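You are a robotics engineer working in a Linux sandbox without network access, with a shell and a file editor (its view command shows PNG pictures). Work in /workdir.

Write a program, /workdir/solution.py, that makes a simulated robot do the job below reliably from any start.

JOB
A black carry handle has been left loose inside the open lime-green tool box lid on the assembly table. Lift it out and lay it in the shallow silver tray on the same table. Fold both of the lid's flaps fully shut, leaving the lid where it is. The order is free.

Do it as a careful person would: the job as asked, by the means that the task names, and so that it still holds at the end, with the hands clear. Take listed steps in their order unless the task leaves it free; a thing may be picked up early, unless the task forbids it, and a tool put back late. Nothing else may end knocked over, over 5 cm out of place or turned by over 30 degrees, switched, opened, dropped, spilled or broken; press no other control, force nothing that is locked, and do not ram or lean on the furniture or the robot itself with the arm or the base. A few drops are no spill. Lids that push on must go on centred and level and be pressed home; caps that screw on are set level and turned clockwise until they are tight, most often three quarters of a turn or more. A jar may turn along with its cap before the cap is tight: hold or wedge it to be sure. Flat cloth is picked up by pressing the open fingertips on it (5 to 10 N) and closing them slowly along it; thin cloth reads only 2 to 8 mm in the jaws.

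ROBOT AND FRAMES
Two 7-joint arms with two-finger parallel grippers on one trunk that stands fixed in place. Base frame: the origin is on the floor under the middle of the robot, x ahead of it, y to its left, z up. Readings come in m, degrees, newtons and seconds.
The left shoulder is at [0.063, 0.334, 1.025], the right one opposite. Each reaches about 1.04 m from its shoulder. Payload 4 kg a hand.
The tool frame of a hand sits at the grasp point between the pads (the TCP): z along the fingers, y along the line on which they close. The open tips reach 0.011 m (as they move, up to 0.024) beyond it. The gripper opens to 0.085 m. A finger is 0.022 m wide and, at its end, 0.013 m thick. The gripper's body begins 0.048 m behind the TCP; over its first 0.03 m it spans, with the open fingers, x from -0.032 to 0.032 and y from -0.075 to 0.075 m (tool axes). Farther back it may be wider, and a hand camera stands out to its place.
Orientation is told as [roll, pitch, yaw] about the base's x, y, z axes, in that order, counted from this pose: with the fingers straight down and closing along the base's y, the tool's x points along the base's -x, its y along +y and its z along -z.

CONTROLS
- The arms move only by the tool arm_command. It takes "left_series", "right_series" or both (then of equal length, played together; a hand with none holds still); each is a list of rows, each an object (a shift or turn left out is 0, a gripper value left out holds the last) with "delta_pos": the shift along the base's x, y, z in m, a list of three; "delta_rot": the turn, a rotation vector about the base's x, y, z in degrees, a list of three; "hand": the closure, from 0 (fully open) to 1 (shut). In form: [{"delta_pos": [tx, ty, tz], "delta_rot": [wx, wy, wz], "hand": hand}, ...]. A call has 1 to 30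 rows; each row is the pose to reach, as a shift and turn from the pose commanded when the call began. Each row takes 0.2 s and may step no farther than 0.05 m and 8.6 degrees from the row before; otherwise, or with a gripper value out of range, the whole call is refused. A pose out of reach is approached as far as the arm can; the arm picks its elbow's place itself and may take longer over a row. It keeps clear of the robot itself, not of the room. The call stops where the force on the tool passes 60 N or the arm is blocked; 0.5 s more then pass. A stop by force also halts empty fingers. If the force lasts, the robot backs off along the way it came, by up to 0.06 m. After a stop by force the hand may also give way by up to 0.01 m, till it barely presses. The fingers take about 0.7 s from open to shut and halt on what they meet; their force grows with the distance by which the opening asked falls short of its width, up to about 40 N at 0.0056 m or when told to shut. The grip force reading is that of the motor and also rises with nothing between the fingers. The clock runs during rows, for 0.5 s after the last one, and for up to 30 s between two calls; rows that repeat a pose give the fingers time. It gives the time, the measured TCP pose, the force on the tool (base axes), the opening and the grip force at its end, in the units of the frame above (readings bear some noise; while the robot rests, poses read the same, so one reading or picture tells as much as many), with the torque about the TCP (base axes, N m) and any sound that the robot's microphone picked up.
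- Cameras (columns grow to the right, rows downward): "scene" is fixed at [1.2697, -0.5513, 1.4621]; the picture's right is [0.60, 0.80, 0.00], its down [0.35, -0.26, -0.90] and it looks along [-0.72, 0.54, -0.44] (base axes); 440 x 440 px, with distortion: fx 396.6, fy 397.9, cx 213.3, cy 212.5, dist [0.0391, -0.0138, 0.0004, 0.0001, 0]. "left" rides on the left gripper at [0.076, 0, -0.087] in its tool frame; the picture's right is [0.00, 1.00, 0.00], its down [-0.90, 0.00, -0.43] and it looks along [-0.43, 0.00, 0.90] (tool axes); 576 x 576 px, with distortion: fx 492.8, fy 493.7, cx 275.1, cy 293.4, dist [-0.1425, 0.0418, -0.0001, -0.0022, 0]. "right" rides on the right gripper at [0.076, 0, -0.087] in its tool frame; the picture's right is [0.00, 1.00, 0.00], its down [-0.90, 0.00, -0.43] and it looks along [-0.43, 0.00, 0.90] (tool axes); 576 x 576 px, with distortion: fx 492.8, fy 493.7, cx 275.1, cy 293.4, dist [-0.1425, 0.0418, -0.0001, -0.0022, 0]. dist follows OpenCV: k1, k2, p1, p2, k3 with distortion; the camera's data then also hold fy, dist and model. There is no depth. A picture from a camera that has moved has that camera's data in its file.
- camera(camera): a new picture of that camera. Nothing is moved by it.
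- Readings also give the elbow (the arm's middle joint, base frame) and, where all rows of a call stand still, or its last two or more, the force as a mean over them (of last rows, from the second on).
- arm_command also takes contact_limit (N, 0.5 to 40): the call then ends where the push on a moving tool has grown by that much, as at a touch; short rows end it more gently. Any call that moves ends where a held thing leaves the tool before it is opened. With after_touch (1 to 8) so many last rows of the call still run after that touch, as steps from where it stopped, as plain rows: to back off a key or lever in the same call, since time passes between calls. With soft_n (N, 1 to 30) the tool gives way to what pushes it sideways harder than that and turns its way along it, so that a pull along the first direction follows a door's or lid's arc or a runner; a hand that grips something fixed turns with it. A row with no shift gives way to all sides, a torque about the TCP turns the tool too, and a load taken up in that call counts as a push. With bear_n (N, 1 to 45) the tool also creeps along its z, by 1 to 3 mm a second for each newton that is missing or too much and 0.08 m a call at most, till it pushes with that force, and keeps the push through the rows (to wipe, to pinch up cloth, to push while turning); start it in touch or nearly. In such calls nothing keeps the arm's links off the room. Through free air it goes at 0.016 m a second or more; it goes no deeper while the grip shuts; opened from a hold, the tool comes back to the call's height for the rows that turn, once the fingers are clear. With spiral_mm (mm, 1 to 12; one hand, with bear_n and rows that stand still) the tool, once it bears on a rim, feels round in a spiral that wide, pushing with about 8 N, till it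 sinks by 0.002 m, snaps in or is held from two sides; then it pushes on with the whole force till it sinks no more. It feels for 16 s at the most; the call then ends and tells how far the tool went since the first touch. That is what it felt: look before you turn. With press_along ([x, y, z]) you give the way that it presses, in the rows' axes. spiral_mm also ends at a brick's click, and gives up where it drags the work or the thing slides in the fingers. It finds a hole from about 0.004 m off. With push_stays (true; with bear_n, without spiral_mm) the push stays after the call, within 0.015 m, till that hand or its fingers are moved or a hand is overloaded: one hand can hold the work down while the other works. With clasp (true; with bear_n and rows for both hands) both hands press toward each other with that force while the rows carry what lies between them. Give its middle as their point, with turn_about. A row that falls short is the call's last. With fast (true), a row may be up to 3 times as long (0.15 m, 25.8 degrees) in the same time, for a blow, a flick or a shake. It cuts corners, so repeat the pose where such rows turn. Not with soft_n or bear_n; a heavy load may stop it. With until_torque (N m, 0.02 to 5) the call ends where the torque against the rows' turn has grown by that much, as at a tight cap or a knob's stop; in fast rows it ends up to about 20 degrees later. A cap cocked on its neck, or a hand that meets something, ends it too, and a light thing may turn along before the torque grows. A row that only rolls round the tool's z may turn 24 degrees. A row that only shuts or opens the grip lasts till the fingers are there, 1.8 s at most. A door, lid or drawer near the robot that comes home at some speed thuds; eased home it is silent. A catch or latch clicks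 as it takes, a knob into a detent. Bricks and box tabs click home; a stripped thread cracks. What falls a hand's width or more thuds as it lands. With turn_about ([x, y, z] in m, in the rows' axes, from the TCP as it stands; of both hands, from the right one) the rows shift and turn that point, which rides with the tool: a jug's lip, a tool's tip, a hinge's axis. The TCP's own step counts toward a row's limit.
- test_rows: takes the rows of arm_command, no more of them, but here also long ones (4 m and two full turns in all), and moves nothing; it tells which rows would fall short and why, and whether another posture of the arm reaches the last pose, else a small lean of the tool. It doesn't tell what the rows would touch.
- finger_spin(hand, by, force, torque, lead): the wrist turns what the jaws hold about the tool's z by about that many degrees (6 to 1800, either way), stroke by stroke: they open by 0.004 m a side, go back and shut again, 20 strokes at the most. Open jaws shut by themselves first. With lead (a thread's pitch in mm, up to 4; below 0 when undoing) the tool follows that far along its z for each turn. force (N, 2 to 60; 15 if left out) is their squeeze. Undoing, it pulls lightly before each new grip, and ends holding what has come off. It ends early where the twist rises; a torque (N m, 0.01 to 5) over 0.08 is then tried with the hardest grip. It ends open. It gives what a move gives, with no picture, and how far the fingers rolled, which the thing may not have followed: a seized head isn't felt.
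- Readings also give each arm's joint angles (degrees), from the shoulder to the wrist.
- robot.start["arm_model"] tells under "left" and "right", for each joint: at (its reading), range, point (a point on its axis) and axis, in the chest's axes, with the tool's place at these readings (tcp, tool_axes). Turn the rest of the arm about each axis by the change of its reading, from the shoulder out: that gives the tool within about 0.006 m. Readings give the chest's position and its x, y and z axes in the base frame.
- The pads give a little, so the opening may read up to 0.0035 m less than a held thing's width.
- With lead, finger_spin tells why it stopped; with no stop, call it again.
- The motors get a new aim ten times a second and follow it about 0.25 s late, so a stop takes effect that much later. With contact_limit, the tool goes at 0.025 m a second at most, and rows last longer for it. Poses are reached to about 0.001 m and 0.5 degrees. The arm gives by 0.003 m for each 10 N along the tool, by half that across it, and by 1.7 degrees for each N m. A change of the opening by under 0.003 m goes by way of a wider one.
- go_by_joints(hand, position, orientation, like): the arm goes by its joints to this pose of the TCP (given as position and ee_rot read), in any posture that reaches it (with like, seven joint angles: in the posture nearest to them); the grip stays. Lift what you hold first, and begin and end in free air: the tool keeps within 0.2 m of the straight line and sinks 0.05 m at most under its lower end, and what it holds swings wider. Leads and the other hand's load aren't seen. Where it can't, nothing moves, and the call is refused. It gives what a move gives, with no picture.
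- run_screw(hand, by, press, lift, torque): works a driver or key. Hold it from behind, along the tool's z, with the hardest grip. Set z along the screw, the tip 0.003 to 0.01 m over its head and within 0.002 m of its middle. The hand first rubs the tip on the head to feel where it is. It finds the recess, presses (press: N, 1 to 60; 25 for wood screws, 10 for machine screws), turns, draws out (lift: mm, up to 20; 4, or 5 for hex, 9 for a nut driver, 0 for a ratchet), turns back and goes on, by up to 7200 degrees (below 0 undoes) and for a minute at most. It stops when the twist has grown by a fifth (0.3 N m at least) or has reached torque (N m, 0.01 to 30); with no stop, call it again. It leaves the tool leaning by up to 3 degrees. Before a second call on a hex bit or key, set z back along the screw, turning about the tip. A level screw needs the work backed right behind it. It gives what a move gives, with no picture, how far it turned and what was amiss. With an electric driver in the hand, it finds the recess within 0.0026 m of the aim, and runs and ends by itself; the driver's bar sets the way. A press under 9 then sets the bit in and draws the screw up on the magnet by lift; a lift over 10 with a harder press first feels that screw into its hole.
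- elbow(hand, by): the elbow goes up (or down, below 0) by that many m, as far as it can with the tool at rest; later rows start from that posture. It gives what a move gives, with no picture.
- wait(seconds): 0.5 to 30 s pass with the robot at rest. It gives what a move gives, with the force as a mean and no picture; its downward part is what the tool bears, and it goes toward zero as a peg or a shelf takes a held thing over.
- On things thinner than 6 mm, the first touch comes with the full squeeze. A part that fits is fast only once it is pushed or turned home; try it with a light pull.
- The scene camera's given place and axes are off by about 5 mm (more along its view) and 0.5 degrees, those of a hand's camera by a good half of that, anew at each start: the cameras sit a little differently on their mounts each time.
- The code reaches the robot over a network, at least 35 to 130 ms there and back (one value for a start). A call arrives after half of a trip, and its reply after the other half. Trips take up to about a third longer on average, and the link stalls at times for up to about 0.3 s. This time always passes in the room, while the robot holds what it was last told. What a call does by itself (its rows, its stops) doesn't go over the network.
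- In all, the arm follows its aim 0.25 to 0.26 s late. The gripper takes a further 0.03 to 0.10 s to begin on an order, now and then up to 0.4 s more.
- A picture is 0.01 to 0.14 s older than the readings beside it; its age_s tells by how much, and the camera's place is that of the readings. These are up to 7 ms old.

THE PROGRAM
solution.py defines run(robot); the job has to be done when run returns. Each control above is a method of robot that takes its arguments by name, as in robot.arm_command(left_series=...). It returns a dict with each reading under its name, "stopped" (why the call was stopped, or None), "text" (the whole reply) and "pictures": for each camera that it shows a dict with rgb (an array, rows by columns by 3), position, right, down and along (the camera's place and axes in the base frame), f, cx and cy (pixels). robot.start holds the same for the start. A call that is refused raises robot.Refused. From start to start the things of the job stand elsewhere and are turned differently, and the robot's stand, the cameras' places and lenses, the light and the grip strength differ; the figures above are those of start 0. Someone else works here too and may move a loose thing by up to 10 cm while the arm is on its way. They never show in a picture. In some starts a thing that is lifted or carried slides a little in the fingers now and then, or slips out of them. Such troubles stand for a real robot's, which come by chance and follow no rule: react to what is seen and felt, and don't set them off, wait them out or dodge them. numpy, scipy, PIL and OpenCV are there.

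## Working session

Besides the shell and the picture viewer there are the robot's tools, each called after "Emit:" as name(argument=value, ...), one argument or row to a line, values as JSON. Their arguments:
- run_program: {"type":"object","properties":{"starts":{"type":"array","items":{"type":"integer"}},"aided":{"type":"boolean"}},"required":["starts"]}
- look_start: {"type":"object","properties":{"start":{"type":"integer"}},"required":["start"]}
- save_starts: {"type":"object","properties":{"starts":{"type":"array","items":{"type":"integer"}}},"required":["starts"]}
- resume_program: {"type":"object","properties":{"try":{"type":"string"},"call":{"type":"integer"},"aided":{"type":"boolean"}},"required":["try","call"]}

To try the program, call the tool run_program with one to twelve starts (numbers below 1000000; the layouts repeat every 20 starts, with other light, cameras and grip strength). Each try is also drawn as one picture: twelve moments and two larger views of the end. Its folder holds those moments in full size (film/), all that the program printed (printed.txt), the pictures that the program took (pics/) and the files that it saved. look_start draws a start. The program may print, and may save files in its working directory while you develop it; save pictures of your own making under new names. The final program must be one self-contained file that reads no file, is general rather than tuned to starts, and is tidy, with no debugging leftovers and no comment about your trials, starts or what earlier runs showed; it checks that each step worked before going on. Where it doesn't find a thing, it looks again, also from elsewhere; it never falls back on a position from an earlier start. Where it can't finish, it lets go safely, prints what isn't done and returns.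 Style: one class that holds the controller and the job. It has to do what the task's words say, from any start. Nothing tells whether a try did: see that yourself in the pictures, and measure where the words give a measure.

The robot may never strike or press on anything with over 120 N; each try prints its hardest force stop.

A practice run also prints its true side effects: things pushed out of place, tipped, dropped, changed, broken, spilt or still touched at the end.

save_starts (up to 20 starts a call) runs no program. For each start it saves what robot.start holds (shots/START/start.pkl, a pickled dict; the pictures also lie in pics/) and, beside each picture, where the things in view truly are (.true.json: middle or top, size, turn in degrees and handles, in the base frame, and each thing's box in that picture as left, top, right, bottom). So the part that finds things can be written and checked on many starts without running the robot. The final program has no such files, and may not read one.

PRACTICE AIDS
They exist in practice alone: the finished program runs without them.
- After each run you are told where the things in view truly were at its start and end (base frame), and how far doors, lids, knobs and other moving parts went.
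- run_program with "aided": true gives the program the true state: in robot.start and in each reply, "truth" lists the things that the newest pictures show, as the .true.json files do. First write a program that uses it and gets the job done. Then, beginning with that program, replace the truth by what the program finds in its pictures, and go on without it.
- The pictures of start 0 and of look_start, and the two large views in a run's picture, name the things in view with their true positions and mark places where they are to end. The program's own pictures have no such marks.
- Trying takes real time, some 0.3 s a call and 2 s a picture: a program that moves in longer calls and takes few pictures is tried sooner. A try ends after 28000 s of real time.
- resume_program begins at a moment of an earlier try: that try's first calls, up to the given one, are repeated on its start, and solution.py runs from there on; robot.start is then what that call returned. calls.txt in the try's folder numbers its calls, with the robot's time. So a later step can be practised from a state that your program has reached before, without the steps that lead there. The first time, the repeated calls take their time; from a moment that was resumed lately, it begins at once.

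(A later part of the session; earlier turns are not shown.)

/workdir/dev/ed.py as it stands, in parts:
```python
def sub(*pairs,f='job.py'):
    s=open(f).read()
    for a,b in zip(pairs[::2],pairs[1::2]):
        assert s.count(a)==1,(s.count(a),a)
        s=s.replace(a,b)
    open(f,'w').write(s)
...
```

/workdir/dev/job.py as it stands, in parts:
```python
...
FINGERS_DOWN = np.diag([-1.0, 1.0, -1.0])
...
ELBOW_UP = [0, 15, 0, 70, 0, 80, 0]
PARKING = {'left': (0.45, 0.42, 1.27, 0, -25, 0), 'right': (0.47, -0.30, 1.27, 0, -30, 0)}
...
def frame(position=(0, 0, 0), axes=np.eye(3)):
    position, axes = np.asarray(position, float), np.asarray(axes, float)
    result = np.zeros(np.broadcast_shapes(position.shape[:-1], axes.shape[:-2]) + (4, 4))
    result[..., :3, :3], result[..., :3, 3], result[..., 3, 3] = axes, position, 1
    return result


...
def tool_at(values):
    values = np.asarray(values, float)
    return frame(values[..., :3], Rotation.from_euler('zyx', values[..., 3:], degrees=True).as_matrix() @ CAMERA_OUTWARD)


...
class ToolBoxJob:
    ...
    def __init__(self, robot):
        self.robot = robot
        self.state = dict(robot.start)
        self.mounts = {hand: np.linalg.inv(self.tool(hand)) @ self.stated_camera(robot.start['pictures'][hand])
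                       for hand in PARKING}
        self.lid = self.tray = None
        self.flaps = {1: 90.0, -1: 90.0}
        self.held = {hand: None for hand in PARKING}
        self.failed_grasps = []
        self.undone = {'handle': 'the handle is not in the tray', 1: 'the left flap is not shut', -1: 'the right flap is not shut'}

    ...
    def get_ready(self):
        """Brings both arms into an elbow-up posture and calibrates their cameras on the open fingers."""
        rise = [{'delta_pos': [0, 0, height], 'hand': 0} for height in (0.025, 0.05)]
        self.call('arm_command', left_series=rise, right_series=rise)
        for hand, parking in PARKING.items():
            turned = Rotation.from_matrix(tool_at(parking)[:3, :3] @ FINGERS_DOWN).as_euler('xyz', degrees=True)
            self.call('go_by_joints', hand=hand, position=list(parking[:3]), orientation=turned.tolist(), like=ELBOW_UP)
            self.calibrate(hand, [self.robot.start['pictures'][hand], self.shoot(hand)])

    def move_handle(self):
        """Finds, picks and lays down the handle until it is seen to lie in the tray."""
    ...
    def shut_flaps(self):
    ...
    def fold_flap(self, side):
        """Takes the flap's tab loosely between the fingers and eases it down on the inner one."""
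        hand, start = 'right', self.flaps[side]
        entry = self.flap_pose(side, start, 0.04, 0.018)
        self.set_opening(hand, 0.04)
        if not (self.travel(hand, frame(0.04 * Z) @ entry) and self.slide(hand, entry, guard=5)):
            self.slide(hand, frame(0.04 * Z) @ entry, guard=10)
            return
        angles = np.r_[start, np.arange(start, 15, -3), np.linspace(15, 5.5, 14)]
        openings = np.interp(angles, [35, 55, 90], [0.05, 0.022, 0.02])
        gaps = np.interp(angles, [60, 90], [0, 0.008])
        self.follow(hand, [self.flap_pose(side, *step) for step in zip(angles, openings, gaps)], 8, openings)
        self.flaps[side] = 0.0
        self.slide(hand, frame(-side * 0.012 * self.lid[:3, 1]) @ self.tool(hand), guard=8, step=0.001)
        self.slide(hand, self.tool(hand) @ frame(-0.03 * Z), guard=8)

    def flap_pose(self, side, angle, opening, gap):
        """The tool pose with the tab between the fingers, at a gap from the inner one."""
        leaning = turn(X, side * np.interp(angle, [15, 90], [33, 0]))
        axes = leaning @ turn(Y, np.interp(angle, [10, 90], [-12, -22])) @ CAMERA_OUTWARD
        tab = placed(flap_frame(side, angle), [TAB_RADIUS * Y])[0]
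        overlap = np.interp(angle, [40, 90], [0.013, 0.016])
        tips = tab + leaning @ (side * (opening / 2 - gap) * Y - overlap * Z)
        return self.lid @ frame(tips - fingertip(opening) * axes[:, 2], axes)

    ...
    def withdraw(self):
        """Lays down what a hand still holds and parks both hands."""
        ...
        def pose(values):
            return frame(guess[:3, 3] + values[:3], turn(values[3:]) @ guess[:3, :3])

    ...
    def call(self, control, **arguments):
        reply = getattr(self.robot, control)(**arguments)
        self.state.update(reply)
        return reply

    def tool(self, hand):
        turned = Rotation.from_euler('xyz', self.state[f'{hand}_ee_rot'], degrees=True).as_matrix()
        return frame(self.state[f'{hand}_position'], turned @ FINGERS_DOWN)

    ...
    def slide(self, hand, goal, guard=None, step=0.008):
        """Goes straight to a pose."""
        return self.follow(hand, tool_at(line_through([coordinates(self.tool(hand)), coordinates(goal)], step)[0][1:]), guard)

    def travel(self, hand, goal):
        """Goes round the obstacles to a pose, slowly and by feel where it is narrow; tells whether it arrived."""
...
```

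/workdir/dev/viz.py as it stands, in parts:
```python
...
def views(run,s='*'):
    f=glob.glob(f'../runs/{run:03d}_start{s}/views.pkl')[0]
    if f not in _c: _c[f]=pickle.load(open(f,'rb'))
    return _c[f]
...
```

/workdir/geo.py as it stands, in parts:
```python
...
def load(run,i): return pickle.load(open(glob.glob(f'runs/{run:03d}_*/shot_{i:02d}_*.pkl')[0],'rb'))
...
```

```bash
cd /workdir/dev; sed -n 760,1200p job.py; cat dbg.py; cat mk.sh; cat ../lg
```

```text
        yaws = heading(rough) + np.arange(-3, 4)
        value, tray = scan(view, view['lines'], TRAY_RIM - 0.004, strips, score, 0.0015, yaws)[0]
        return frame((*tray[:2, 3], TRAY_FLOOR), tray[:3, :3]) if value > 0.15 else None

    def find_handle(self, expected):
        """The handle's pose from two views, looking first where it is expected and then all over the station."""
        spots = placed(self.lid, [spot + (1.1,) for spot in HANDLE_SEARCH])
        spots[:, 2] = [self.floor_under(spot) + 0.02 for spot in spots]
        for target in [expected, expected] + sorted(spots, key=lambda spot: np.linalg.norm(spot - expected)):
            hand = self.nearer_hand(target)
            first = self.look_at(hand, target, 0.32)
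            for guess in self.spot_handle(first) if first else []:
                second = self.look_at(hand, guess[:3, 3], 0.28, 0.55 * unit(np.cross(Z, guess[:3, 0])))
                handle, quality = self.fit_any_way_up([first, second], guess @ frame(BAR_MIDDLE)) if second else (None, 0)
                if quality > 0.5:
                    return handle
        raise RuntimeError('the handle is not to be seen')

    def spot_handle(self, view):
        """The likeliest poses of the handle in one view: dark bars of its size whose outline fits."""
        strips = [(x, 0, 0.05, 0.008) for x in (-0.05, 0, 0.05)] + [(0, y, 0.09, 0.008) for y in (-0.025, 0.025)]
        strips += [(x, 0, 0.016, 0.016) for x in (-0.108, 0.108)]

        def score(means):
            bar = np.fmin.reduce(means[:3]) + 0 * means[1]
            contrasts = np.nan_to_num(bar - means[3:], nan=0.3).clip(-1, 1)
            return contrasts[:2].min(axis=0) + 0.5 * contrasts.sum(axis=0) + 0 * bar

        found = sum((scan(view, view['dark'], height, strips, score, 0.003, range(0, 180, 6)) for height in (0.885, 0.98, 1.05)), [])
        bars = []
        for value, bar in sorted(found, key=lambda item: -item[0]):
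            pixel = project(view, bar[:3, 3])
            new = all(np.linalg.norm(pixel - project(view, other[:3, 3])) > 60 for other in bars)
            if value > 0.7 and len(bars) < 4 and new and -0.01 < bar[2, 3] - self.floor_under(bar[:3, 3] + 0.08 * Z) < 0.07:
                bars.append(bar)
        fits = sorted((self.fit_any_way_up([view], bar) for bar in bars), key=lambda result: -result[1])
        return [handle for handle, quality in fits[:2] if quality > 0.4]

    def fit_handle(self, views, guess, spread, reaches):
        def pose(values):
            return frame(guess[:3, 3] + values[:3], turn(values[3:]) @ guess[:3, :3])

        values, quality = fit_outline(views, 'dark', lambda values: [placed(p, part) for p in [pose(values)] for part in HANDLE_PARTS],
                                      np.zeros(6), spread, reaches, self.obstacles(0))
        return pose(values), quality

    def fit_any_way_up(self, views, bar):
        """The best fit of the handle round a guess of its bar; lying flat counts as likelier than leaning or floating."""
        def rated(guess, flat):
            spread = (0.02, 0.02, 0.0002, 0.3, 0.3, 15) if flat else (0.02, 0.02, 0.03, 20, 20, 15)
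            handle, quality = self.fit_handle(views, guess, spread, (24, 16, 10, 6, 4, 3))
            if not flat:
                afloat = least_gap(solids(handle[None], HANDLE_BOXES), self.obstacles(0), 0.05)[0]
                quality *= 0.55 + 0.15 * len(views) * np.exp(-(afloat * len(views) / 0.02) ** 2)
            return handle, quality * self.share_in_sight(views, handle) ** 0.5, flat

        floor = frame(self.floor_under(bar[:3, 3]) * Z, turn(Z, heading(bar)))
        fits = [rated(bar @ frame(axes=turn(X, roll)) @ frame(-BAR_MIDDLE), False) for roll in range(0, 360, 90 // len(views))]
        for roll in range(0, 360, 90):
            lying = resting(floor, roll)
            middle = placed(lying, [BAR_MIDDLE])[0]
            fits.append(rated(frame(on_plane(views[0], project(views[0], bar[:3, 3]), middle[2]) - middle) @ lying, True))
        best, _, flat = max(fits, key=lambda fit: fit[1])
        fits += [rated(best @ frame(shift * X), flat) for shift in (-0.018, 0.018)]
        return max(fits, key=lambda fit: fit[1])[:2]

    def share_in_sight(self, views, handle):
        points = placed(handle, BAR_MIDDLE + np.outer(np.linspace(-0.08, 0.08, 9), X))
        return np.mean([sample(view['free'], project(view, points[None])) * ~hidden(view['camera'][:3, 3], points, self.obstacles(0))
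                        for view in views])

    def confirm_handle(self, hand, handle):
        """The handle's pose in a new close view, or None if it is no longer where it was."""
        seen, quality = self.fit_handle([self.picture(hand)], handle, (0.003, 0.003, 0.0003, 0.2, 0.2, 1.5), (24, 16, 12, 8, 8))
        moved = np.linalg.norm(placed(seen, HANDLE_POINTS) - placed(handle, HANDLE_POINTS), axis=1).max()
        return seen if quality > 0.4 and moved < 0.005 else None

    def in_tray(self, handle):
        points = placed(np.linalg.inv(self.tray) @ handle, HANDLE_POINTS)
        return (np.abs(points[:, :2]) < TRAY_HALF).all() and abs(points[:, 2].min()) < 0.006 and abs(handle[2, 0]) < 0.04

    # Planning

    def obstacles(self, play=LID_PLAY):
        """Everything that stands still, as solids; the station is widened by the lid's play in its nest."""
        station = np.array(STATION_BOXES + mirrored(STATION_BOXES_EITHER_SIDE)) + (-play, play, 0, 0, 0, 0)
        groups = [solids(self.lid, station), solids(self.lid, LID_BOXES + mirrored(LID_BOXES_EITHER_SIDE))]
        groups += [solids(self.lid @ flap_frame(side, angle), FLAP_BOXES) for side, angle in self.flaps.items()]
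        if self.tray is not None:
            (x, y), rim = TRAY_HALF, TRAY_RIM - TRAY_FLOOR
            groups.append(solids(self.tray, [(-x, x, -y, y, -0.004, 0), (-x - 0.002, 0.003 - x, -y, y, 0, rim),
                                             (x - 0.003, x + 0.002, -y, y, 0, rim)] + mirrored([(-x, x, y - 0.003, y + 0.002, 0, rim)])))
        return joined(groups)

    def floor_under(self, point):
        """The height of the highest surface straight below a point."""
        poses, halves = self.obstacles(0)
        local = placed(np.linalg.inv(poses), [point])[:, 0]
        below = (np.abs(local[:, :2]) < halves[:, :2]).all(axis=1) & (local[:, 2] > halves[:, 2]) & (poses[:, 2, 2] > 0.99)
        return np.max((poses[:, 2, 3] + halves[:, 2])[below], initial=TABLE_TOP)

    def clearance(self, tools, openings, far, hold=None):
        groups = [solids(tools, gripper_boxes(openings))]
        if hold is not None:
            groups.append(solids(tools @ hold, HANDLE_BOXES))
        return least_gap(joined(groups), self.obstacles(), far)

    def nearer_hand(self, point):
        return 'left' if placed(np.linalg.inv(self.lid), [point])[0, 1] > 0.19 else 'right'

    def plan_transfer(self, handle):
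        """The best grasp and place: the tray if a hand reaches both, or else the handover place."""
        plans, handover = [], placed(self.lid, [HANDOVER_SPOTS[0] + (TABLE_TOP,)])[0]
        handover_cost = 15 if np.linalg.norm(handle[:3, 3] - handover) > 0.05 else 45
        for hand in PARKING:
            grasps, costs, openings, widths = self.plan_grasps(hand, handle)
            for to_tray in (True, False) if hand == 'left' else (False,):
                best, place, cost = self.plan_place(hand, np.linalg.inv(grasps) @ handle, costs, widths, to_tray)
                if best is not None:
                    plans.append({'hand': hand, 'handle': handle, 'grasp': grasps[best], 'opening': openings[best],
                                  'width': widths[best], 'grip_cost': costs[best], 'place': place, 'to_tray': to_tray,
                                  'cost': cost + handover_cost * (not to_tray)})
        return min(plans, key=lambda plan: plan['cost'], default=None)

    def plan_grasps(self, hand, handle):
        """For each way of approach the best grasp that has room: poses, costs, openings and expected widths."""
        options = [self.site_grasps(handle, *site) for site in GRIP_SITES]
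        grasps, costs, openings, widths = (np.concatenate(column) for column in zip(*options))
        costs += sum(strain_cost(hand, pose) for pose in (grasps, grasps @ frame(-STANDOFF * Z), frame(0.07 * Z) @ grasps))
        for failed in self.failed_grasps:
            apart = np.linalg.norm(grasps[..., :3, 3] - failed[:3, 3], axis=-1) / 0.008
            costs += 4 * np.exp(-apart ** 2 - (angle_between(grasps[..., :3, 2], failed[:3, 2]) / 10) ** 2)
        for pose, opening in ((grasps, openings), (grasps, widths), (grasps @ frame(-0.03 * Z), openings)):
            live = np.isfinite(costs)
            costs[live] += tightness(self.clearance(pose[live], opening[live], 0.008), 0.008) / 2
        ways = np.nonzero(np.isfinite(costs).any(axis=1))[0]
        best = ways, costs[ways].argmin(axis=1)
        return grasps[best], costs[best], openings[best], widths[best]

    @staticmethod
    def site_grasps(handle, middle, section, cost, needs_back):
        """Grasps across one site of the handle, a row for each way of approach and a column for each depth and gap."""
        middle, sides = placed(handle, [middle])[0], np.array(section) @ handle[:3, :3].T
        lengthwise, section = unit(np.cross(*sides)), np.linalg.norm(sides, axis=1)
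        usable = abs(lengthwise[2]) < 0.75 and (handle[2, 2] < -0.5 or not needs_back)
        rolls, pitches, ways = (column[:, None] for column in grid(np.arange(-48, 49, 4) if usable else [],
                                                                   (-30, -18, -8, 0, 8, 18, 30), (-1, 1)))
        overlaps, choice = grid((0.006, 0.009, 0.013, 0.018), range(5))
        gaps = np.array([(0.012, 0.012), (0.006, 0.006), (0.003, 0.006), (0.006, 0.003), (0.003, 0.003)])[choice]
        down = unit(lengthwise * lengthwise[2] - Z)
        level = np.transpose([lengthwise, np.cross(down, lengthwise), down])
        square = level @ turn(Z, 90 - 90 * ways) @ turn(X, rolls)
        across, deep = np.abs(square[..., 1] @ sides.T), np.abs(square[..., 2] @ sides.T)
        facing = (across / section).argmax(axis=-1)[..., None]
        skew = np.degrees(np.arccos(np.clip((across / section).max(axis=-1), 0, 1)))
        widths = 2 * across.sum(axis=-1) - 0.002 * np.sin(np.radians(2 * skew))
        openings = widths + gaps.sum(axis=1)
        beyond = overlaps + (np.take_along_axis(deep, facing, -1) - np.take_along_axis(deep, 1 - facing, -1))[..., 0]
        along = (beyond - 0.008 * np.abs(np.sin(np.radians(pitches)))) / np.cos(np.radians(pitches)) - fingertip(widths)
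        shift = (gaps[:, 0] - gaps[:, 1])[:, None] / 2 * Y + along[..., None] * Z
        grasps = frame(middle, square @ turn(Y, pitches)) @ frame(shift)
        costs = (cost + np.interp(overlaps, (0.006, 0.009, 0.013, 0.018), (5, 2.2, 0.6, 0)) + (0.003 / gaps).sum(axis=1) ** 2 / 2
                 + (skew / 25) ** 2 + (pitches / 20) ** 2)
        return grasps, costs, openings, np.broadcast_to(widths, costs.shape)

    def plan_place(self, hand, holds, hold_costs, widths, to_tray):
        """The best hold (by index), the tool pose that lays the handle down with it, and their cost."""
        if to_tray:
            spots, spot_costs = self.tray @ frame(np.outer((0, -0.016, 0.016, -0.029, 0.029), Y)), np.array([0, 2, 2, 6, 6])
        else:
            spots = self.lid @ frame([spot + (TABLE_TOP,) for spot in HANDOVER_SPOTS])
            spot_costs = 30 * np.linalg.norm(spots[:, :3, 3] - spots[0, :3, 3], axis=1)
        spot, yaws, rolls, pitches = grid(range(len(spots)), (0, 180), np.arange(-180, 180, 5), (0, -8, 8) if to_tray else (0,))
        rests = resting(spots[spot] @ frame(axes=turn(Z, yaws)), rolls, pitches)
        rest_costs = spot_costs[spot] + np.minimum((((rolls + 45) % 90 - 45) / 8) ** 2, 8) + (pitches / 3) ** 2
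        releases = np.linalg.inv(holds)
        hold, rest = np.nonzero(releases[:, :3, 2] @ rests[:, 2, :3].T < -0.55)
        tools = rests[rest] @ releases[hold]

        def extra_cost(chosen):
            places, opening = tools[chosen], widths[hold[chosen]] + 0.016
            poses = (places, frame(0.03 * Z) @ places, places @ frame(-0.035 * Z))
            gaps = np.min([self.clearance(frame(0.004 * Z) @ pose, opening, 0.02) for pose in poses], axis=0)
            return tightness(gaps - 0.003, 0.017) + np.max([strain_cost(hand, pose) for pose in poses[1:]], axis=0)

        best, cost = cheapest(hold_costs[hold] + rest_costs[rest] + strain_cost(hand, tools), extra_cost, 500)
        return (None, None, cost) if best is None else (hold[best], tools[best], cost)

    def plan_route(self, hand, goal):
        """Tool coordinates along a way to the goal, or None. Ends under an overhang first get a way out."""
        start = self.tool(hand)
        route = self.plain_route(hand, np.array([start, goal]))
        if route is None:
            out, back = self.way_out(hand, start), self.way_out(hand, goal)
            route = self.plain_route(hand, tool_at([out[-1], back[-1]]))
            route = route and out + route + back[::-1]
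        return route and line_through(route, 0.01)[0]

    def way_out(self, hand, pose):
        """Tool coordinates from a pose into the open, by a few straight moves toward the most room."""
        points, most_strain = [coordinates(pose)], max(strain(hand, pose), 0) + 0.03
        lengths = np.arange(0, 0.1, 0.006)
        moves = unit(np.transpose(grid((0, -1, 1), (0, -1, 1), (0, 1), 0, 0, 0)))[:, None] * lengths[:, None]
        for _ in range(3):
            tools = tool_at(points[-1] + moves.reshape(-1, 6))
            gaps = self.clearance(tools, self.opening(hand), 0.045, self.held[hand]) - (strain(hand, tools) > most_strain)
            gaps = gaps.reshape(len(moves), -1)
            narrowest = np.minimum.accumulate(gaps, axis=1)
            scores = np.where(narrowest >= min(gaps[0, 0] - 0.002, 0.004), gaps + narrowest - 0.05 * lengths, -1)
            points.append(points[-1] + moves.reshape(-1, 6)[scores.argmax()])
        return points

    def plain_route(self, hand, ends):
        """The corners of a short and roomy way between two poses, or None: straight, or else up, over and down."""
        opening, hold = self.opening(hand), self.held[hand]
        wanted = 0.03 if hold is None else 0.04
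        end_gaps = self.clearance(ends, opening, wanted, hold)
        least = min(end_gaps.min() - 0.003, 0.004)
        most_strain = max(strain(hand, ends).max(), 0) + 0.03

        @functools.cache
        def leg_cost(start, end):
            if start == end:
                return 0
            tools = tool_at(line_through([start, end], 0.01)[0])
            if strain(hand, tools).max() > most_strain:
                return np.inf
            gaps = self.clearance(tools, opening, wanted, hold)
            return 0.06 * ((1 - gaps[1:] / wanted) ** 2).sum() if gaps.min() > least else np.inf

        def cruise_cost(chosen):
            route, total = routes[chosen[0]], 0
            for index in (1, 3, 2):
                total += leg_cost(*route[index:index + 2]) if np.isfinite(total) else 0
            return np.array([total])

        def climbs(pose, gap, height, back, pitch):
            point = coordinates(pose)
            rise = max(height - point[2], 0)
            for way in (np.r_[Z, 0, 0, 0], np.r_[pose[:3, 2] / pose[2, 2], 0, 0, 0]):
                top = point + way * rise - (back, 0, 0, 0, max(point[4] - pitch, 0), 0)
                yield [tuple(point), tuple(point + way * min(rise, 0.06 if gap < 0.006 else 0.015)), tuple(top)]

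        routes = [[tuple(coordinates(pose)) for pose in ends for _ in range(3)]]
        for cruise in itertools.product(np.arange(0.96, 1.3, 0.04), (0, 0.06, 0.12), (90, -22)):
            routes += [up + down[::-1] for up, down in itertools.product(*(climbs(*end, *cruise) for end in zip(ends, end_gaps)))]
        costs = [line_through(route, 1)[1] + leg_cost(*route[:2]) + leg_cost(*route[4:]) for route in routes]
        best, _ = cheapest(np.array(costs), cruise_cost, 1)
        return None if best is None else routes[best]

    # Moving

    def call(self, control, **arguments):
        reply = getattr(self.robot, control)(**arguments)
        self.state.update(reply)
        return reply

    def tool(self, hand):
        turned = Rotation.from_euler('xyz', self.state[f'{hand}_ee_rot'], degrees=True).as_matrix()
        return frame(self.state[f'{hand}_position'], turned @ FINGERS_DOWN)

    def opening(self, hand):
        return float(np.clip(self.state[f'{hand}_grip_width'], 0, FULL_OPEN))

    def holding(self, hand):
        if self.opening(hand) < 0.008:
            self.held[hand] = None
        return self.held[hand] is not None

    def set_opening(self, hand, width):
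        if abs(width - self.opening(hand)) > 0.001:
            self.call('arm_command', **{f'{hand}_series': [{'hand': float(np.clip(1 - width / FULL_OPEN, 0, 1))}]})
        return self.opening(hand)

    def take_turn(self, hand):
        """Parks the other hand, so that this one has the room to itself."""
        for other, parking in PARKING.items():
            if other != hand and np.linalg.norm(self.tool(other)[:3, 3] - parking[:3]) > 0.02:
                self.travel(other, tool_at(parking))

    def follow(self, hand, poses, guard=None, openings=None):
        """Runs through the poses, ending at a touch of guard newtons; tells whether it got to the last one."""
        for start in range(0, len(poses), 30):
            now, rows = self.tool(hand), []
            for index, pose in enumerate(poses[start:start + 30], start):
                rows.append({'delta_pos': (pose[:3, 3] - now[:3, 3]).tolist(),
                             'delta_rot': Rotation.from_matrix(pose[:3, :3] @ now[:3, :3].T).as_rotvec(degrees=True).tolist()})
                if openings is not None:
                    rows[-1]['hand'] = float(1 - openings[index] / FULL_OPEN)
            reply = self.call('arm_command', **{f'{hand}_series': rows}, **({'contact_limit': guard} if guard else {}))
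            if reply['stopped'] or np.linalg.norm(self.tool(hand)[:3, 3] - pose[:3, 3]) > 0.008:
                return False
        return True

    def slide(self, hand, goal, guard=None, step=0.008):
        """Goes straight to a pose."""
        return self.follow(hand, tool_at(line_through([coordinates(self.tool(hand)), coordinates(goal)], step)[0][1:]), guard)

    def travel(self, hand, goal):
        """Goes round the obstacles to a pose, slowly and by feel where it is narrow; tells whether it arrived."""
        route = self.plan_route(hand, goal)
        if route is None:
            return False
        poses, loaded = tool_at(route), self.held[hand] is not None
        gaps = self.clearance(poses, self.opening(hand), 0.04, self.held[hand])
        narrow = np.convolve(gaps < 0.012, np.ones(5), 'full')[2:-2] > 0
        for is_narrow, stretch in itertools.groupby(range(1, len(poses)), key=lambda index: narrow[index]):
            stretch = list(stretch)
            stride = 1 if is_narrow else 2 if gaps[stretch].min() < 0.02 else 3
            if not self.follow(hand, poses[stretch[::-stride][::-1]], 7 if is_narrow else None):
                return False
        return self.holding(hand) == loaded


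def run(robot):
    ToolBoxJob(robot).run()

# ---------------------------------------------------------------- development harness
import pickle, time, functools
VERBOSE = True
LOG = []
def fmt(job, v, tool=True):
    if isinstance(v, np.ndarray) and v.shape == (4, 4):
        L = np.eye(4) if job.lid is None else job.lid
        w = np.linalg.inv(L) @ v
        if w[2, 2] < -0.5 and tool: return 'T' + str(np.round(w[:3, 3], 3).tolist() + np.round(coordinates(w)[3:]).astype(int).tolist())
        return 'P' + str(np.round(w[:3, 3], 4).tolist() + np.round(Rotation.from_matrix(w[:3, :3]).as_euler('xyz', degrees=True), 1).tolist())
    if isinstance(v, np.ndarray): return str(np.round(v, 3).tolist()) if v.size < 8 else 'arr'
    if isinstance(v, dict): return 'view%d' % v['n'] if 'n' in v else '{' + ' '.join(f'{k}={fmt(job, x)}' for k, x in v.items() if k != 'handle') + '}'
    if isinstance(v, (list, tuple)): return '(' + ','.join(fmt(job, x, tool) for x in v) + ')'
    if isinstance(v, float): return '%.3f' % v
    return str(v)
class Dev(ToolBoxJob):
    truth = {}; views = []; calls = 0
    def call(self, control, **a):
        r = super().call(control, **a); Dev.calls += 1
        for t in r.get('truth') or []: self.truth[t['name']] = t
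        heard = [l for l in r['text'].split('\n') if 'heard' in l or 'out of reach' in l]
        if r.get('stopped') or heard:
            h = 'left' if 'left_series' in a else 'right'
            LOG.append(f"   #{Dev.calls} t={r['t']} {h} stop={str(r.get('stopped')).split('): ')[-1][:22]} {heard} {fmt(self, self.tool(h))} F={r[h + '_ft_force']}")
        return r
    def shoot(self, hand):
        self.last = super().shoot(hand); return self.last
    def picture(self, hand):
        v = super().picture(hand); v['n'] = len(self.views)
        self.views.append(dict(shot=self.last, camera=v['camera'], free=np.packbits(v['free'] > 0.5), truth=dict(self.truth), lid=self.lid, tray=self.tray, flaps=dict(self.flaps), tool=self.tool(hand), hand=hand, opening=self.opening(hand)))
        return v
    def tr(self, name):
        t = self.truth.get(name)
        if not t: return ''
        p = np.array(t.get('centre', t.get('top'))); p = placed(np.linalg.inv(self.lid), [p])[0]
        return f" TRUE {p.round(4).tolist()} yaw {t['yaw']} tilt {t.get('tilt')}"
def traced(name):
    f = getattr(ToolBoxJob, name)
    def g(self, *a, **k):
        t = time.process_time(); r = f(self, *a, **k)
        extra = ''
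        if name == 'fit_any_way_up':
            if len(a[0]) == 1: return r
            self.q = r[1]
            if r[1] > 0.5: return r
        if name in ('find_handle', 'confirm_handle'): extra = f'q={self.q:.2f}' + self.tr('carry handle')
        if name == 'find_tray': extra = fmt(self, self.tray) + self.tr('weighing tray')
        if name == 'find_lid':
            extra = f"{self.lid[:2, 3].round(4)} {np.degrees(self.lid[1, 0]):.2f} {fmt(self, list(self.flaps.values()))}"
            l, q = self.truth.get('left flap of lid number one'), self.truth.get('right flap of lid number one')
            if l and q: extra += f" TRUE {(np.array(l['pivot']) + q['pivot'])[:2] / 2} {l['now']} {q['now']}"
        if name == 'travel' and r: return r
        if name == 'look_at' and r: return r
        args = fmt(self, a) if name in ('travel', 'look_at', 'set_opening', 'spot_handle', 'flap_is_shut') else ''
        if name == 'set_opening' and a[1] > 0: return r
        LOG.append(f"#{Dev.calls} v{len(self.views)} {name}{args} -> {fmt(self, r, 'handle' not in name and 'fit' not in name)} {extra} [{time.process_time() - t:.0f}s]")
        return r
    setattr(Dev, name, g)
for _n in 'find_lid find_tray find_handle spot_handle confirm_handle plan_transfer pick deliver travel look_at set_opening flap_is_shut drag_clear track_tray fit_any_way_up'.split(): traced(_n)
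_fit = ToolBoxJob.fit_handle
def _fh(self, views, guess, spread, reaches):
    r = _fit(self, views, guess, spread, reaches)
    self.q = r[1]
    return r
Dev.fit_handle = _fh
def run(robot):
    job = Dev(robot)
    try:
        job.run()
    finally:
        LOG.append(f"end t={job.state['t']} calls={Dev.calls} undone={list(job.undone)} cpu={time.process_time():.0f}")
        open('log.txt', 'w').write('\n'.join(LOG) + '\n'); pickle.dump(job.views, open('views.pkl', 'wb'))
#!/bin/sh
cd /workdir/dev; cat job.py dbg.py $@ > ../solution.py; python3 -m py_compile ../solution.py
#!/bin/sh
grep -v "spot_handle\|set_opening\|track_tray.*True\|pick -> True\|^   #1 t\|confirm_handle -> P\|flap_is_shut.*True\|T\[-0.03.,.*0.05.,.*1.01.,.*0,.*-10,.*0\]" runs/$1_start$2/log.txt | sed 's/, /,/g; s/-0\.0,/0,/g; s/opening=/o=/; s/width=/w=/; s/ \[[0-9]s\]//; s/the force on the tool  \[\]/F/; s/ -> None / /' | cut -c1-190
```

```bash
cd /workdir; ls runs | tail -8; cat runs/031*/log.txt | cut -c1-200 | tail -30; cat dev/ctx.py; cat dev/b5.py; wc -l runs/031*/calls.txt; tail -15 runs/031*/calls.txt | cut -c1-200
```

```text
025_start18
025_start19
026_start16
027_start12
028_start11
029_start11
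030_start11
031_start11
move_to (5.796,{hand=left grasp=T[-0.278, 0.765, 0.888, 0, 0, -20] opening=0.046 width=0.022 place=T[-0.261, 0.732, 0.893, -135, -45, -36] to_tray=False})
#50 v15 confirm_handle -> P[-0.2784, 0.7689, 0.8637, 89.9, -0.2, 0.1] q=0.75 TRUE [-0.2787, 0.7694, 0.864] yaw 90.0 tilt 94 [0s]
#53 v16 confirm_handle -> P[-0.2788, 0.7688, 0.8641, 90.0, -0.5, 0.5] q=0.60 TRUE [-0.2787, 0.7694, 0.864] yaw 90.0 tilt 94 [0s]
#54 v16 set_opening(left,0) -> 0.021  [0s]
#54 v16 pick -> True  [1s]
#54 v16 travel(left,T[-0.261, 0.732, 0.893, -135, -45, -36]) -> False  [2s]
#59 v17 spot_handle(view16) -> (P[-0.2773, 0.7691, 0.8635, 89.8, -0.1, 0.0])  [4s]
#61 v18 find_handle -> P[-0.2781, 0.7693, 0.8635, 89.8, -0.0, -0.0] q=0.73 TRUE [-0.2787, 0.7694, 0.864] yaw 90.0 tilt 94 [7s]
move_to (5.794,{hand=left grasp=T[-0.278, 0.765, 0.888, 0, 0, -20] opening=0.046 width=0.022 place=T[-0.261, 0.732, 0.893, -135, -45, -36] to_tray=False})
   #63 t=352.6 left stop=None ['left hand out of reach, approached as far as the arm can: row 12 (row 12: joint 1 at its end (1 is at the shoulder); short by 0.01 m and 5.0 degrees)'] T[-0.282, 0.767,
#63 v18 travel(left,T[-0.278, 0.782, 0.935, 0, 0, -20]) -> False  [0s]
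#63 v18 pick -> False  [0s]
#66 v19 spot_handle(view18) -> (P[-0.2779, 0.7687, 0.8635, 90.1, 0.0, 0.1])  [4s]
#68 v20 find_handle -> P[-0.2781, 0.7693, 0.8636, 90.1, 0.0, 0.0] q=0.67 TRUE [-0.2787, 0.7694, 0.864] yaw 90.0 tilt 94 [7s]
move_to (7.289,{hand=left grasp=T[-0.308, 0.765, 0.888, 0, 0, -20] opening=0.046 width=0.022 place=T[-0.246, 0.758, 0.893, -135, -45, -35] to_tray=False})
   #70 t=374.2 left stop=None ['left hand out of reach, approached as far as the arm can: row 12 (row 12: joint 1 at its end (1 is at the shoulder); short by 0.009 m and 4.0 degrees)'] T[-0.309, 0.768
#70 v20 travel(left,T[-0.308, 0.782, 0.935, 0, 0, -20]) -> False  [0s]
#70 v20 pick -> False  [0s]
#73 v21 spot_handle(view20) -> (P[-0.278, 0.7685, 0.8635, 90.1, 0.0, 0.1])  [4s]
#75 v22 find_handle -> P[-0.2781, 0.769, 0.8636, 90.1, -0.0, 0.1] q=0.70 TRUE [-0.2787, 0.7694, 0.864] yaw 90.0 tilt 94 [7s]
move_to (7.281,{hand=left grasp=T[-0.248, 0.764, 0.888, 0, 0, -20] opening=0.046 width=0.022 place=T[-0.276, 0.706, 0.893, -135, -45, -35] to_tray=False})
   #77 t=395.8 left stop=None ['left hand out of reach, approached as far as the arm can: row 12 (row 12: joint 1 at its end (1 is at the shoulder); short by 0.012 m and 5.0 degrees)'] T[-0.258, 0.765
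#77 v22 travel(left,T[-0.248, 0.781, 0.935, 0, 0, -20]) -> False  [0s]
#77 v22 pick -> False  [0s]
#80 v23 spot_handle(view22) -> (P[-0.278, 0.7685, 0.8635, 90.1, 0.0, 0.2])  [4s]
#82 v24 find_handle -> P[-0.2779, 0.769, 0.8636, 90.1, 0.1, 0.1] q=0.69 TRUE [-0.2787, 0.7694, 0.864] yaw 90.0 tilt 94 [7s]
move_to (8.152,{hand=left grasp=T[-0.274, 0.765, 0.888, 0, 8, -20] opening=0.046 width=0.022 place=T[-0.264, 0.729, 0.894, -129, -50, -27] to_tray=False})
   #84 t=417.6 left stop=None ['left hand out of reach, approached as far as the arm can: row 13 (row 13: joint 1 at its end (1 is at the shoulder); short by 0.005 m and 2.0 degrees)'] T[-0.274, 0.765
#84 v24 travel(left,T[-0.267, 0.782, 0.935, 0, 8, -20]) -> False  [0s]
#84 v24 pick -> False  [0s]
"""ctx.py run start view body.py: builds ../solution.py that resumes with the state of a logged view and runs body(job)."""
import sys,pickle,numpy as np
run,s,n=map(int,sys.argv[1:4]); vs=pickle.load(open(f'../runs/{run:03d}_start{s}/views.pkl','rb')); d=vs[n]
m={}
for v in vs: m[v['hand']]=(np.linalg.inv(v['tool'])@v['camera']).tolist()
src=open('job.py').read()+open('dbg.py').read()+open(sys.argv[4]).read()+f'''
def run(robot):
    class S: pass
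    job = Dev.__new__(Dev); job.robot = robot; job.state = dict(robot.start)
    job.mounts = {{k: np.array(v) for k, v in {m}.items()}}
    job.lid = np.array({d['lid'].tolist()}); job.tray = np.array({d['tray'].tolist()}); job.flaps = {dict((k,float(v)) for k,v in d['flaps'].items())}
    job.held = dict(left=None, right=None); job.failed_grasps = []; job.undone = dict(handle=1)
    try: body(job)
    finally:
        open('log.txt', 'w').write('\\n'.join(LOG) + '\\n'); pickle.dump(job.views, open('views.pkl', 'wb'))
'''
open('../solution.py','w').write(src)
def move_to(j,H,T,hand):
    grasps,costs,openings,widths=j.plan_grasps(hand,H); best=(np.inf,)
    for Tq in [frame(T[:3,3],turn(Z,a)@T[:3,:3]) for a in range(0,360,30 if T[1,3]>0.3 else 180)]:
        tools=Tq@np.linalg.inv(H)@grasps
        c=costs+sum(strain_cost(hand,t)+tightness(j.clearance(t,widths+0.016,0.008),0.008) for t in (frame(0.002*Z)@tools,frame(0.03*Z)@tools))
        k=c.argmin()
        if c[k]<best[0]: best=(c[k],dict(hand=hand,handle=H,grasp=grasps[k],opening=openings[k],width=widths[k],place=tools[k],to_tray=False))
    LOG.append('move_to '+fmt(j,best))
    return j.deliver(best[1]) if j.pick(best[1]) else H[:3,3]
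def body(j):
    e=placed(j.lid,[(-0.24,0.72,0.87)])[0]
    for hand,x,y,z,roll in SEQ:
        e=move_to(j,j.find_handle(e),resting(j.lid@frame((x,y,z)),float(roll)),hand)
    j.move_handle()
SEQ=(('left',-0.24,0.72,0.85,50),('left',-0.24,0.72,0.85,158),('left',-0.07,0.075,0.953,180))
def body(j):
    e=placed(j.lid,[(-0.24,0.72,0.87)])[0]
    H=j.find_handle(e); j.deliver0=j.deliver
    def drop(plan):
        j.travel('left',plan['place']); j.held['left']=None; j.set_opening('left',0.05); j.slide('left',j.tool('left')@frame(-0.04*Z)); return e
    j.deliver=drop
    move_to(j,H,resting(j.lid@frame((-0.24,0.72,0.875)),165.),'left'); j.deliver=j.deliver0
    for hand,x,y,z,roll in SEQ[2:]:
        e=move_to(j,j.find_handle(e),resting(j.lid@frame((x,y,z)),float(roll)),hand)
    j.move_handle()
def body(j):
    e=placed(j.lid,[(-0.24,0.72,0.87)])[0]
    H=j.find_handle(e); deliver=j.deliver; S=GRIP_SITES[:]
    def drop(plan):
        h=plan['hand']; j.travel(h,plan['place']); j.held[h]=None; j.set_opening(h,j.opening(h)+0.008); j.slide(h,j.tool(h)@frame(-0.04*Z)); return (plan['place']@np.linalg.inv(plan['grasp'])@plan['handle'])[:3,3]
    R=lambda x,y,z,r: resting(j.lid@frame((x,y,z)),float(r))
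    j.deliver=drop; e=move_to(j,H,R(-0.24,0.72,0.868,165),'left'); j.deliver=deliver
    GRIP_SITES[:]=[S[4],S[7]]; e=move_to(j,j.find_handle(e),R(-0.16,0.31,0.85,180),'left'); GRIP_SITES[:]=S
    j.deliver=drop; e=move_to(j,j.find_handle(e),R(-0.07,0.07,0.972,180),'right'); j.deliver=deliver
    j.move_handle()
def body(j):
    j.e=placed(j.lid,[(-0.27,0.76,0.87)])[0]
    deliver=j.deliver; S=GRIP_SITES[:]
    def drop(plan):
        h=plan['hand']; j.travel(h,plan['place']); j.held[h]=None; j.set_opening(h,j.opening(h)+0.008); j.slide(h,j.tool(h)@frame(-0.04*Z)); return (plan['place']@np.linalg.inv(plan['grasp'])@plan['handle'])[:3,3]
    R=lambda x,y,z,r: resting(j.lid@frame((x,y,z)),float(r))
    for _ in range(8):
        H=j.find_handle(j.e); y=H[1,3]-j.lid[1,3]
        if y<0.12: break
        if H[2,2]>-0.9: j.deliver=drop; j.e=move_to(j,H,R(-0.24,0.72,0.868,165 if H[2,2]<0.5 else 55),'left')
        elif y>0.45: GRIP_SITES[:]=[S[4],S[7]]; j.e=move_to(j,H,R(-0.16,0.31,0.85,180),'left')
        else: j.deliver=drop; j.e=move_to(j,H,R(-0.07,0.075,0.972,180),'right')
        GRIP_SITES[:]=S; j.deliver=deliver
    j.move_handle()
166 runs/031_start11/calls.txt
152 376.3 s arm_command
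153 377.5 s arm_command
154 377.6 s camera
155 383.9 s arm_command
156 384.0 s camera
157 392.6 s arm_command
158 395.8 s arm_command
159 398.0 s arm_command
160 399.2 s arm_command
161 399.2 s camera
162 405.6 s arm_command
163 405.7 s camera
164 414.3 s arm_command
165 417.6 s arm_command
166 420.8 s arm_command
```

```bash
cd /workdir; grep -h "heard" runs/02[125]_*/log.txt | cut -c1-230; cat dev/b1.py; cat dev/ed.py
```

```text
   #104 t=248.1 right stop=None ['heard: thud'] T[-0.005, -0.028, 1.016, 0, -12, -33] F=[0.0, -0.6, 0.4]
   #48 t=121.2 left stop=the held thing left th ['heard: thud, thud'] T[-0.094, 0.761, 1.202, -5, -26, -21] F=[-1.0, 0.6, 0.6]
   #88 t=227.7 right stop=None ['heard: thud'] T[-0.005, 0.028, 1.016, 0, -12, 33] F=[-0.6, 0.3, 0.5]
   #104 t=265.2 right stop=None ['heard: thud'] T[-0.003, -0.029, 1.017, 0, -12, -33] F=[-0.1, 0.5, 0.7]
   #100 t=244.2 right stop=None ['heard: thud'] T[-0.004, -0.027, 1.016, 0, -12, -33] F=[0.0, -0.1, -0.7]
   #103 t=244.2 right stop=None ['heard: thud'] T[-0.005, -0.029, 1.016, 0, -12, -33] F=[0.5, 0.2, -0.5]
   #74 t=189.0 right stop=None ['heard: thud'] T[-0.005, 0.028, 1.017, 0, -12, 33] F=[-0.2, 0.5, -1.1]
   #90 t=226.9 right stop=None ['heard: thud'] T[-0.005, -0.029, 1.016, 0, -12, -33] F=[0.0, -1.0, -0.2]
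   #48 t=123.6 left stop=None ['heard: thud'] T[-0.232, 0.638, 1.189, 0, -22, 14] F=[-0.7, 0.9, -0.7]
   #107 t=271.0 right stop=None ['heard: thud'] T[-0.003, 0.028, 1.014, 0, -12, 33] F=[0.3, 0.7, 0.2]
   #123 t=309.3 right stop=None ['heard: thud'] T[-0.004, -0.028, 1.017, 0, -12, -33] F=[0.6, 0.7, 0.6]
   #73 t=178.0 right stop=None ['heard: thud'] T[-0.005, 0.028, 1.017, 0, -12, 33] F=[-0.2, 0.5, -0.3]
   #176 t=416.8 right stop=None ['heard: thud'] T[-0.005, -0.028, 1.016, 0, -12, -33] F=[0.7, 0.2, 0.2]
   #86 t=202.6 right stop=None ['heard: thud'] T[-0.005, 0.029, 1.015, 0, -12, 33] F=[0.1, -0.7, -0.1]
   #76 t=168.7 right stop=None ['heard: thud'] T[-0.171, 0.286, 0.986, 0, 0, 19] F=[0.2, 0.1, 0.4]
   #91 t=208.4 left stop=the held thing left th ['heard: thud'] T[-0.201, 0.347, 1.14, -8, -23, -4] F=[2.3, 3.8, 1.4]
   #146 t=348.5 right stop=None ['heard: thud'] T[-0.005, -0.027, 1.017, 0, -12, -33] F=[0.3, 1.3, -0.3]
   #106 t=252.5 right stop=None ['heard: thud'] T[-0.004, -0.028, 1.018, 0, -12, -33] F=[0.0, -0.1, -0.1]
   #101 t=240.2 right stop=None ['heard: thud'] T[-0.004, 0.028, 1.016, 0, -12, 33] F=[-0.7, 0.2, -0.1]
   #117 t=277.6 right stop=None ['heard: thud'] T[-0.005, 0.028, 1.016, 0, -12, 33] F=[0.2, 0.3, -0.2]
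   #133 t=316.0 right stop=None ['heard: thud'] T[-0.004, -0.028, 1.015, 0, -12, -33] F=[-0.2, -0.4, -0.1]
def body(j):
    j.find_lid()
    side=-1; hand='right'; start=j.flaps[side]
    def tr(tag):
        j.picture(hand); t=j.truth.get('right flap of lid number one')
        print(tag, t and (t['now'], t['pivot'][1]), end='; ')
    entry = j.flap_pose(side, start, 0.04, 0.018)
    j.set_opening(hand, 0.04); j.travel(hand, frame(0.04 * Z) @ entry); j.slide(hand, entry, guard=5)
    for angles in ([start,85,82,79,76,73,70],np.arange(67,40,-3),np.arange(40,20,-3),[19,16],[15,13.5,12],[11],[10],[9],[8],[7],[6.2],[5.5]):
        openings = np.interp(angles, [35, 55, 90], [0.05, 0.022, 0.02]); gaps = np.interp(angles, [60, 90], [0, 0.008])
        j.follow(hand, [j.flap_pose(side, *step) for step in zip(angles, openings, gaps)], 8, openings); tr(angles[-1])
    for k in range(3):
        j.slide(hand, frame(-side * 0.001 * j.lid[:3, 1]) @ j.tool(hand), guard=8, step=0.001); tr('r')
def sub(*pairs,f='job.py'):
    s=open(f).read()
    for a,b in zip(pairs[::2],pairs[1::2]):
        assert s.count(a)==1,(s.count(a),a)
        s=s.replace(a,b)
    open(f,'w').write(s)
def between(a,b,new,f='job.py'):
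    s=open(f).read(); assert s.count(a)==1,(s.count(a),a); i=s.index(a); k=s.index(b,i+1)
    open(f,'w').write(s[:i]+new+s[k:])
```

```bash
cd /workdir/dev; cp job.py job_031.py; cat > e.py <<'EOF'
from ed import *
sub("""        for hand, parking in PARKING.items():
            turned = Rotation.from_matrix(tool_at(parking)[:3, :3] @ FINGERS_DOWN).as_euler('xyz', degrees=True)
            self.call('go_by_joints', hand=hand, position=list(parking[:3]), orientation=turned.tolist(), like=ELBOW_UP)
""","""        for hand in PARKING:
            self.take_posture(hand)
""",
"""        self.failed_grasps = []
""","""        self.cramped = set()
        self.failed_grasps = []
""",
"""    def take_turn(self, hand):
""","""    def take_posture(self, hand):
        \"\"\"Parks the arm by its joints, with the elbow up.\"\"\"
        parking = tool_at(PARKING[hand])
        turned = Rotation.from_matrix(parking[:3, :3] @ FINGERS_DOWN).as_euler('xyz', degrees=True)
        try:
            self.call('go_by_joints', hand=hand, position=parking[:3, 3].tolist(), orientation=turned.tolist(), like=ELBOW_UP)
        except self.robot.Refused:
            self.slide(hand, parking, step=0.03)
        self.cramped.discard(hand)

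    def take_turn(self, hand):
""",
"""            if reply['stopped'] or np.linalg.norm(self.tool(hand)[:3, 3] - pose[:3, 3]) > 0.008:
                return False
""","""            if reply['stopped']:
                return False
            miss = np.linalg.inv(self.tool(hand)) @ pose
            if np.linalg.norm(miss[:3, 3]) > 0.008 or Rotation.from_matrix(miss[:3, :3]).magnitude() > np.radians(4):
                self.cramped.add(hand)
                return False
""",
"""    def travel(self, hand, goal):
        \"\"\"Goes round the obstacles to a pose, slowly and by feel where it is narrow; tells whether it arrived.\"\"\"
""","""    def travel(self, hand, goal):
        \"\"\"Goes to a pose and tells whether it arrived. An arm that has fallen short first gets a fresh posture.\"\"\"
        for _ in range(2):
            if hand in self.cramped and self.go_round(hand, tool_at(PARKING[hand])):
                self.take_posture(hand)
            arrived = self.go_round(hand, goal)
            if arrived or hand not in self.cramped:
                break
        return arrived

    def go_round(self, hand, goal):
        \"\"\"Goes round the obstacles to a pose, slowly and by feel where it is narrow; tells whether it arrived.\"\"\"
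""",
"frame(-side * 0.012 * self.lid[:3, 1]) @ self.tool(hand), guard=8, step=0.001)","frame(-side * 0.011 * self.lid[:3, 1] - 0.0025 * Z) @ self.tool(hand), guard=8, step=0.0008)",
"[40, 90], [0.013, 0.016]","[40, 90], [0.014, 0.016]")
sub("job.held = dict(left=None, right=None);","job.cramped = set(); job.held = dict(left=None, right=None);",f='ctx.py')
sub("drag_clear track_tray","drag_clear take_posture track_tray",f='dbg.py')
EOF
python3 e.py
cat > b6.py <<'EOF'
def body(j):
    print(j.state['left_joint angles'])
    g=j.lid@tool_at((-0.278, 0.782, 0.935, 0, 0, -20))
    j.slide('left',j.tool('left')@frame(-0.03*Z))
    print(j.travel('left',g), j.state['left_joint angles'])
    j.move_handle()
    j.shut_flaps()
    j.withdraw()
EOF
python3 ctx.py 22 11 5 b6.py; sed -i 's/job.undone = dict(handle=1)/job.undone = dict(handle=1)/' ../solution.py; python3 - <<'EOF'
import pickle
for r in (22,31):
    v=pickle.load(open(f'/workdir/runs/{r:03d}_start11/views.pkl','rb'))[5]; print(v['lid'][:3,3],v['tray'][:3,3])
EOF
```

```text
[ 0.75128809 -0.22921747  0.        ] [0.7359957  0.58512483 0.854     ]
[ 0.75128809 -0.22921747  0.        ] [0.7359957  0.58512483 0.854     ]
```

Emit:
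resume_program(
  try="031_start11",
  call=166,
  aided=true,
)

```text
start 11: the program crashed; ended at 645 s after 88 calls; force stops 0; side effects: none; picture: runs/032_start11/film.png
truly, at the start (base frame, m): carry handle middle [0.69, -0.155, 0.97], turned -90.0 degrees; weighing tray top [0.735, 0.584, 0.854], turned 175.0 degrees; left flap of lid number one middle [0.753, -0.105, 1.03], turned to 91.0 degrees (shut 0.0, open 98.0); right flap of lid number one middle [0.753, -0.353, 1.03], turned to 88.0 degrees (shut 0.0, open 98.0); right closing rod middle [0.598, -0.393, 0.981], turned to -0.0 degrees (shut 0.0, open 80.0); left closing rod middle [0.598, -0.067, 0.981], turned to -0.0 degrees (shut 0.0, open 80.0); tool box lid number one middle [0.752, -0.229, 0.967], turned -90.0 degrees
truly, at the end (base frame, m): carry handle middle [0.472, 0.54, 0.864], turned 90.0 degrees; weighing tray top [0.735, 0.584, 0.854], turned 175.0 degrees; left flap of lid number one middle [0.753, -0.151, 0.986], turned to -0.0 degrees (shut 0.0, open 98.0); right flap of lid number one middle [0.753, -0.311, 0.986], turned to -0.0 degrees (shut 0.0, open 98.0); right closing rod middle [0.598, -0.393, 0.981], turned to -0.0 degrees (shut 0.0, open 80.0); tool box lid number one middle [0.752, -0.23, 0.967], turned -90.0 degrees; left closing rod middle [0.598, -0.067, 0.981], turned to -0.0 degrees (shut 0.0, open 80.0)
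truly, parts that move: left flap of lid number one turns from 0 (shut) to 98 (open) degrees: 91 at the start, -0 to 91 on the way, -0 at the end; right flap of lid number one turns from 0 (shut) to 98 (open) degrees: 88 at the start, -0 to 88.1 on the way, -0 at the end; right closing rod turns from 0 (shut) to 80 (open) degrees: -0 at the start, -0 to -0 on the way, -0 at the end; left closing rod turns from 0 (shut) to 80 (open) degrees: -0 at the start, -0 to -0 on the way, -0 at the end; right press ram slides from 0 (shut) to 50 (open) mm: 0 at the start, 0 to 0 on the way, 0 at the end; left press ram slides from 0 (shut) to 50 (open) mm: 0 at the start, 0 to 0 on the way, 0 at the end
[-130.2, -25.1, -60.9, 72.1, -46.8, 103.8, 51.2]
True [-61.8, 43.0, -42.8, 79.6, 9.8, 75.3, 22.4]
Traceback (most recent call last):
  File "solution.py", line 1188, in run
    try: body(job)
         ~~~~^^^^^
  File "solution.py", line 1178, in body
    j.move_handle()
    ~~~~~~~~~~~~~^^
  File "solution.py", line 441, in move_handle
    raise RuntimeError('there is no room to grip the handle')
RuntimeError: there is no room to grip the handle
```

```bash
cd /workdir; ./lg 032 11; cat runs/032_start11/calls.txt | sed -n 160,175p
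```

```text
#10 v3 fit_any_way_up -> (P[-0.201,0.0478,1.0258,22.3,0.4,89.8],0.330) 
#22 v8 fit_any_way_up -> (P[0.0008,0.1318,0.966,180.0,0,-0.1],0.437) 
#24 v9 fit_any_way_up -> (P[-0.0345,0.1242,0.9585,90.1,0,-180.0],0.496) 
#30 v12 fit_any_way_up -> (P[-0.113,0.1246,0.9585,-90.2,0.0,-1.0],0.393) 
#32 v13 fit_any_way_up -> (P[-0.0537,0.1489,0.9585,90.0,0,-0.7],0.462) 
#37 v15 fit_any_way_up -> (P[-0.0086,-0.1257,0.9584,-90.3,0.0,180.0],0.482) 
#39 v16 find_handle -> P[0.0039,-0.1493,0.9585,-89.8,0,0.0] q=0.55 TRUE [-0.2787,0.7694,0.864] yaw 90.0 tilt 94 [50s]
#39 v16 plan_transfer 
#40 v16 drag_clear -> False 
#45 v18 find_lid [ 0.7515 -0.2296] -0.01 (90.792,88.125) TRUE [ 0.752 -0.23 ] 91.0 88.0
#61 v20 find_lid [ 0.7516 -0.2286] 0.00 (0.000,88.517) TRUE [ 0.752 -0.229] -0.0 88.1
#77 v22 find_lid [ 0.7514 -0.2315] -0.07 (0.000,0.001) TRUE [ 0.752 -0.231] -0.0 -0.0
#87 v27 find_handle -> P[-0.0062,-0.1478,0.966,0,0.0,-0.1] q=0.58 TRUE [-0.2803,0.7712,0.864] yaw 90.0 tilt 94 [17s]
#87 v27 plan_transfer 
#88 v27 drag_clear -> False 
160 398.6 s arm_command
161 398.7 s camera
162 405.1 s arm_command
163 405.1 s camera
164 413.7 s arm_command
165 417.1 s arm_command
166 420.3 s arm_command
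167 421.7 s arm_command
168 427.2 s arm_command
169 430.5 s arm_command
170 434.0 s arm_command
171 436.0 s arm_command
172 436.0 s camera
173 439.9 s arm_command
174 440.1 s camera
175 445.4 s arm_command
```

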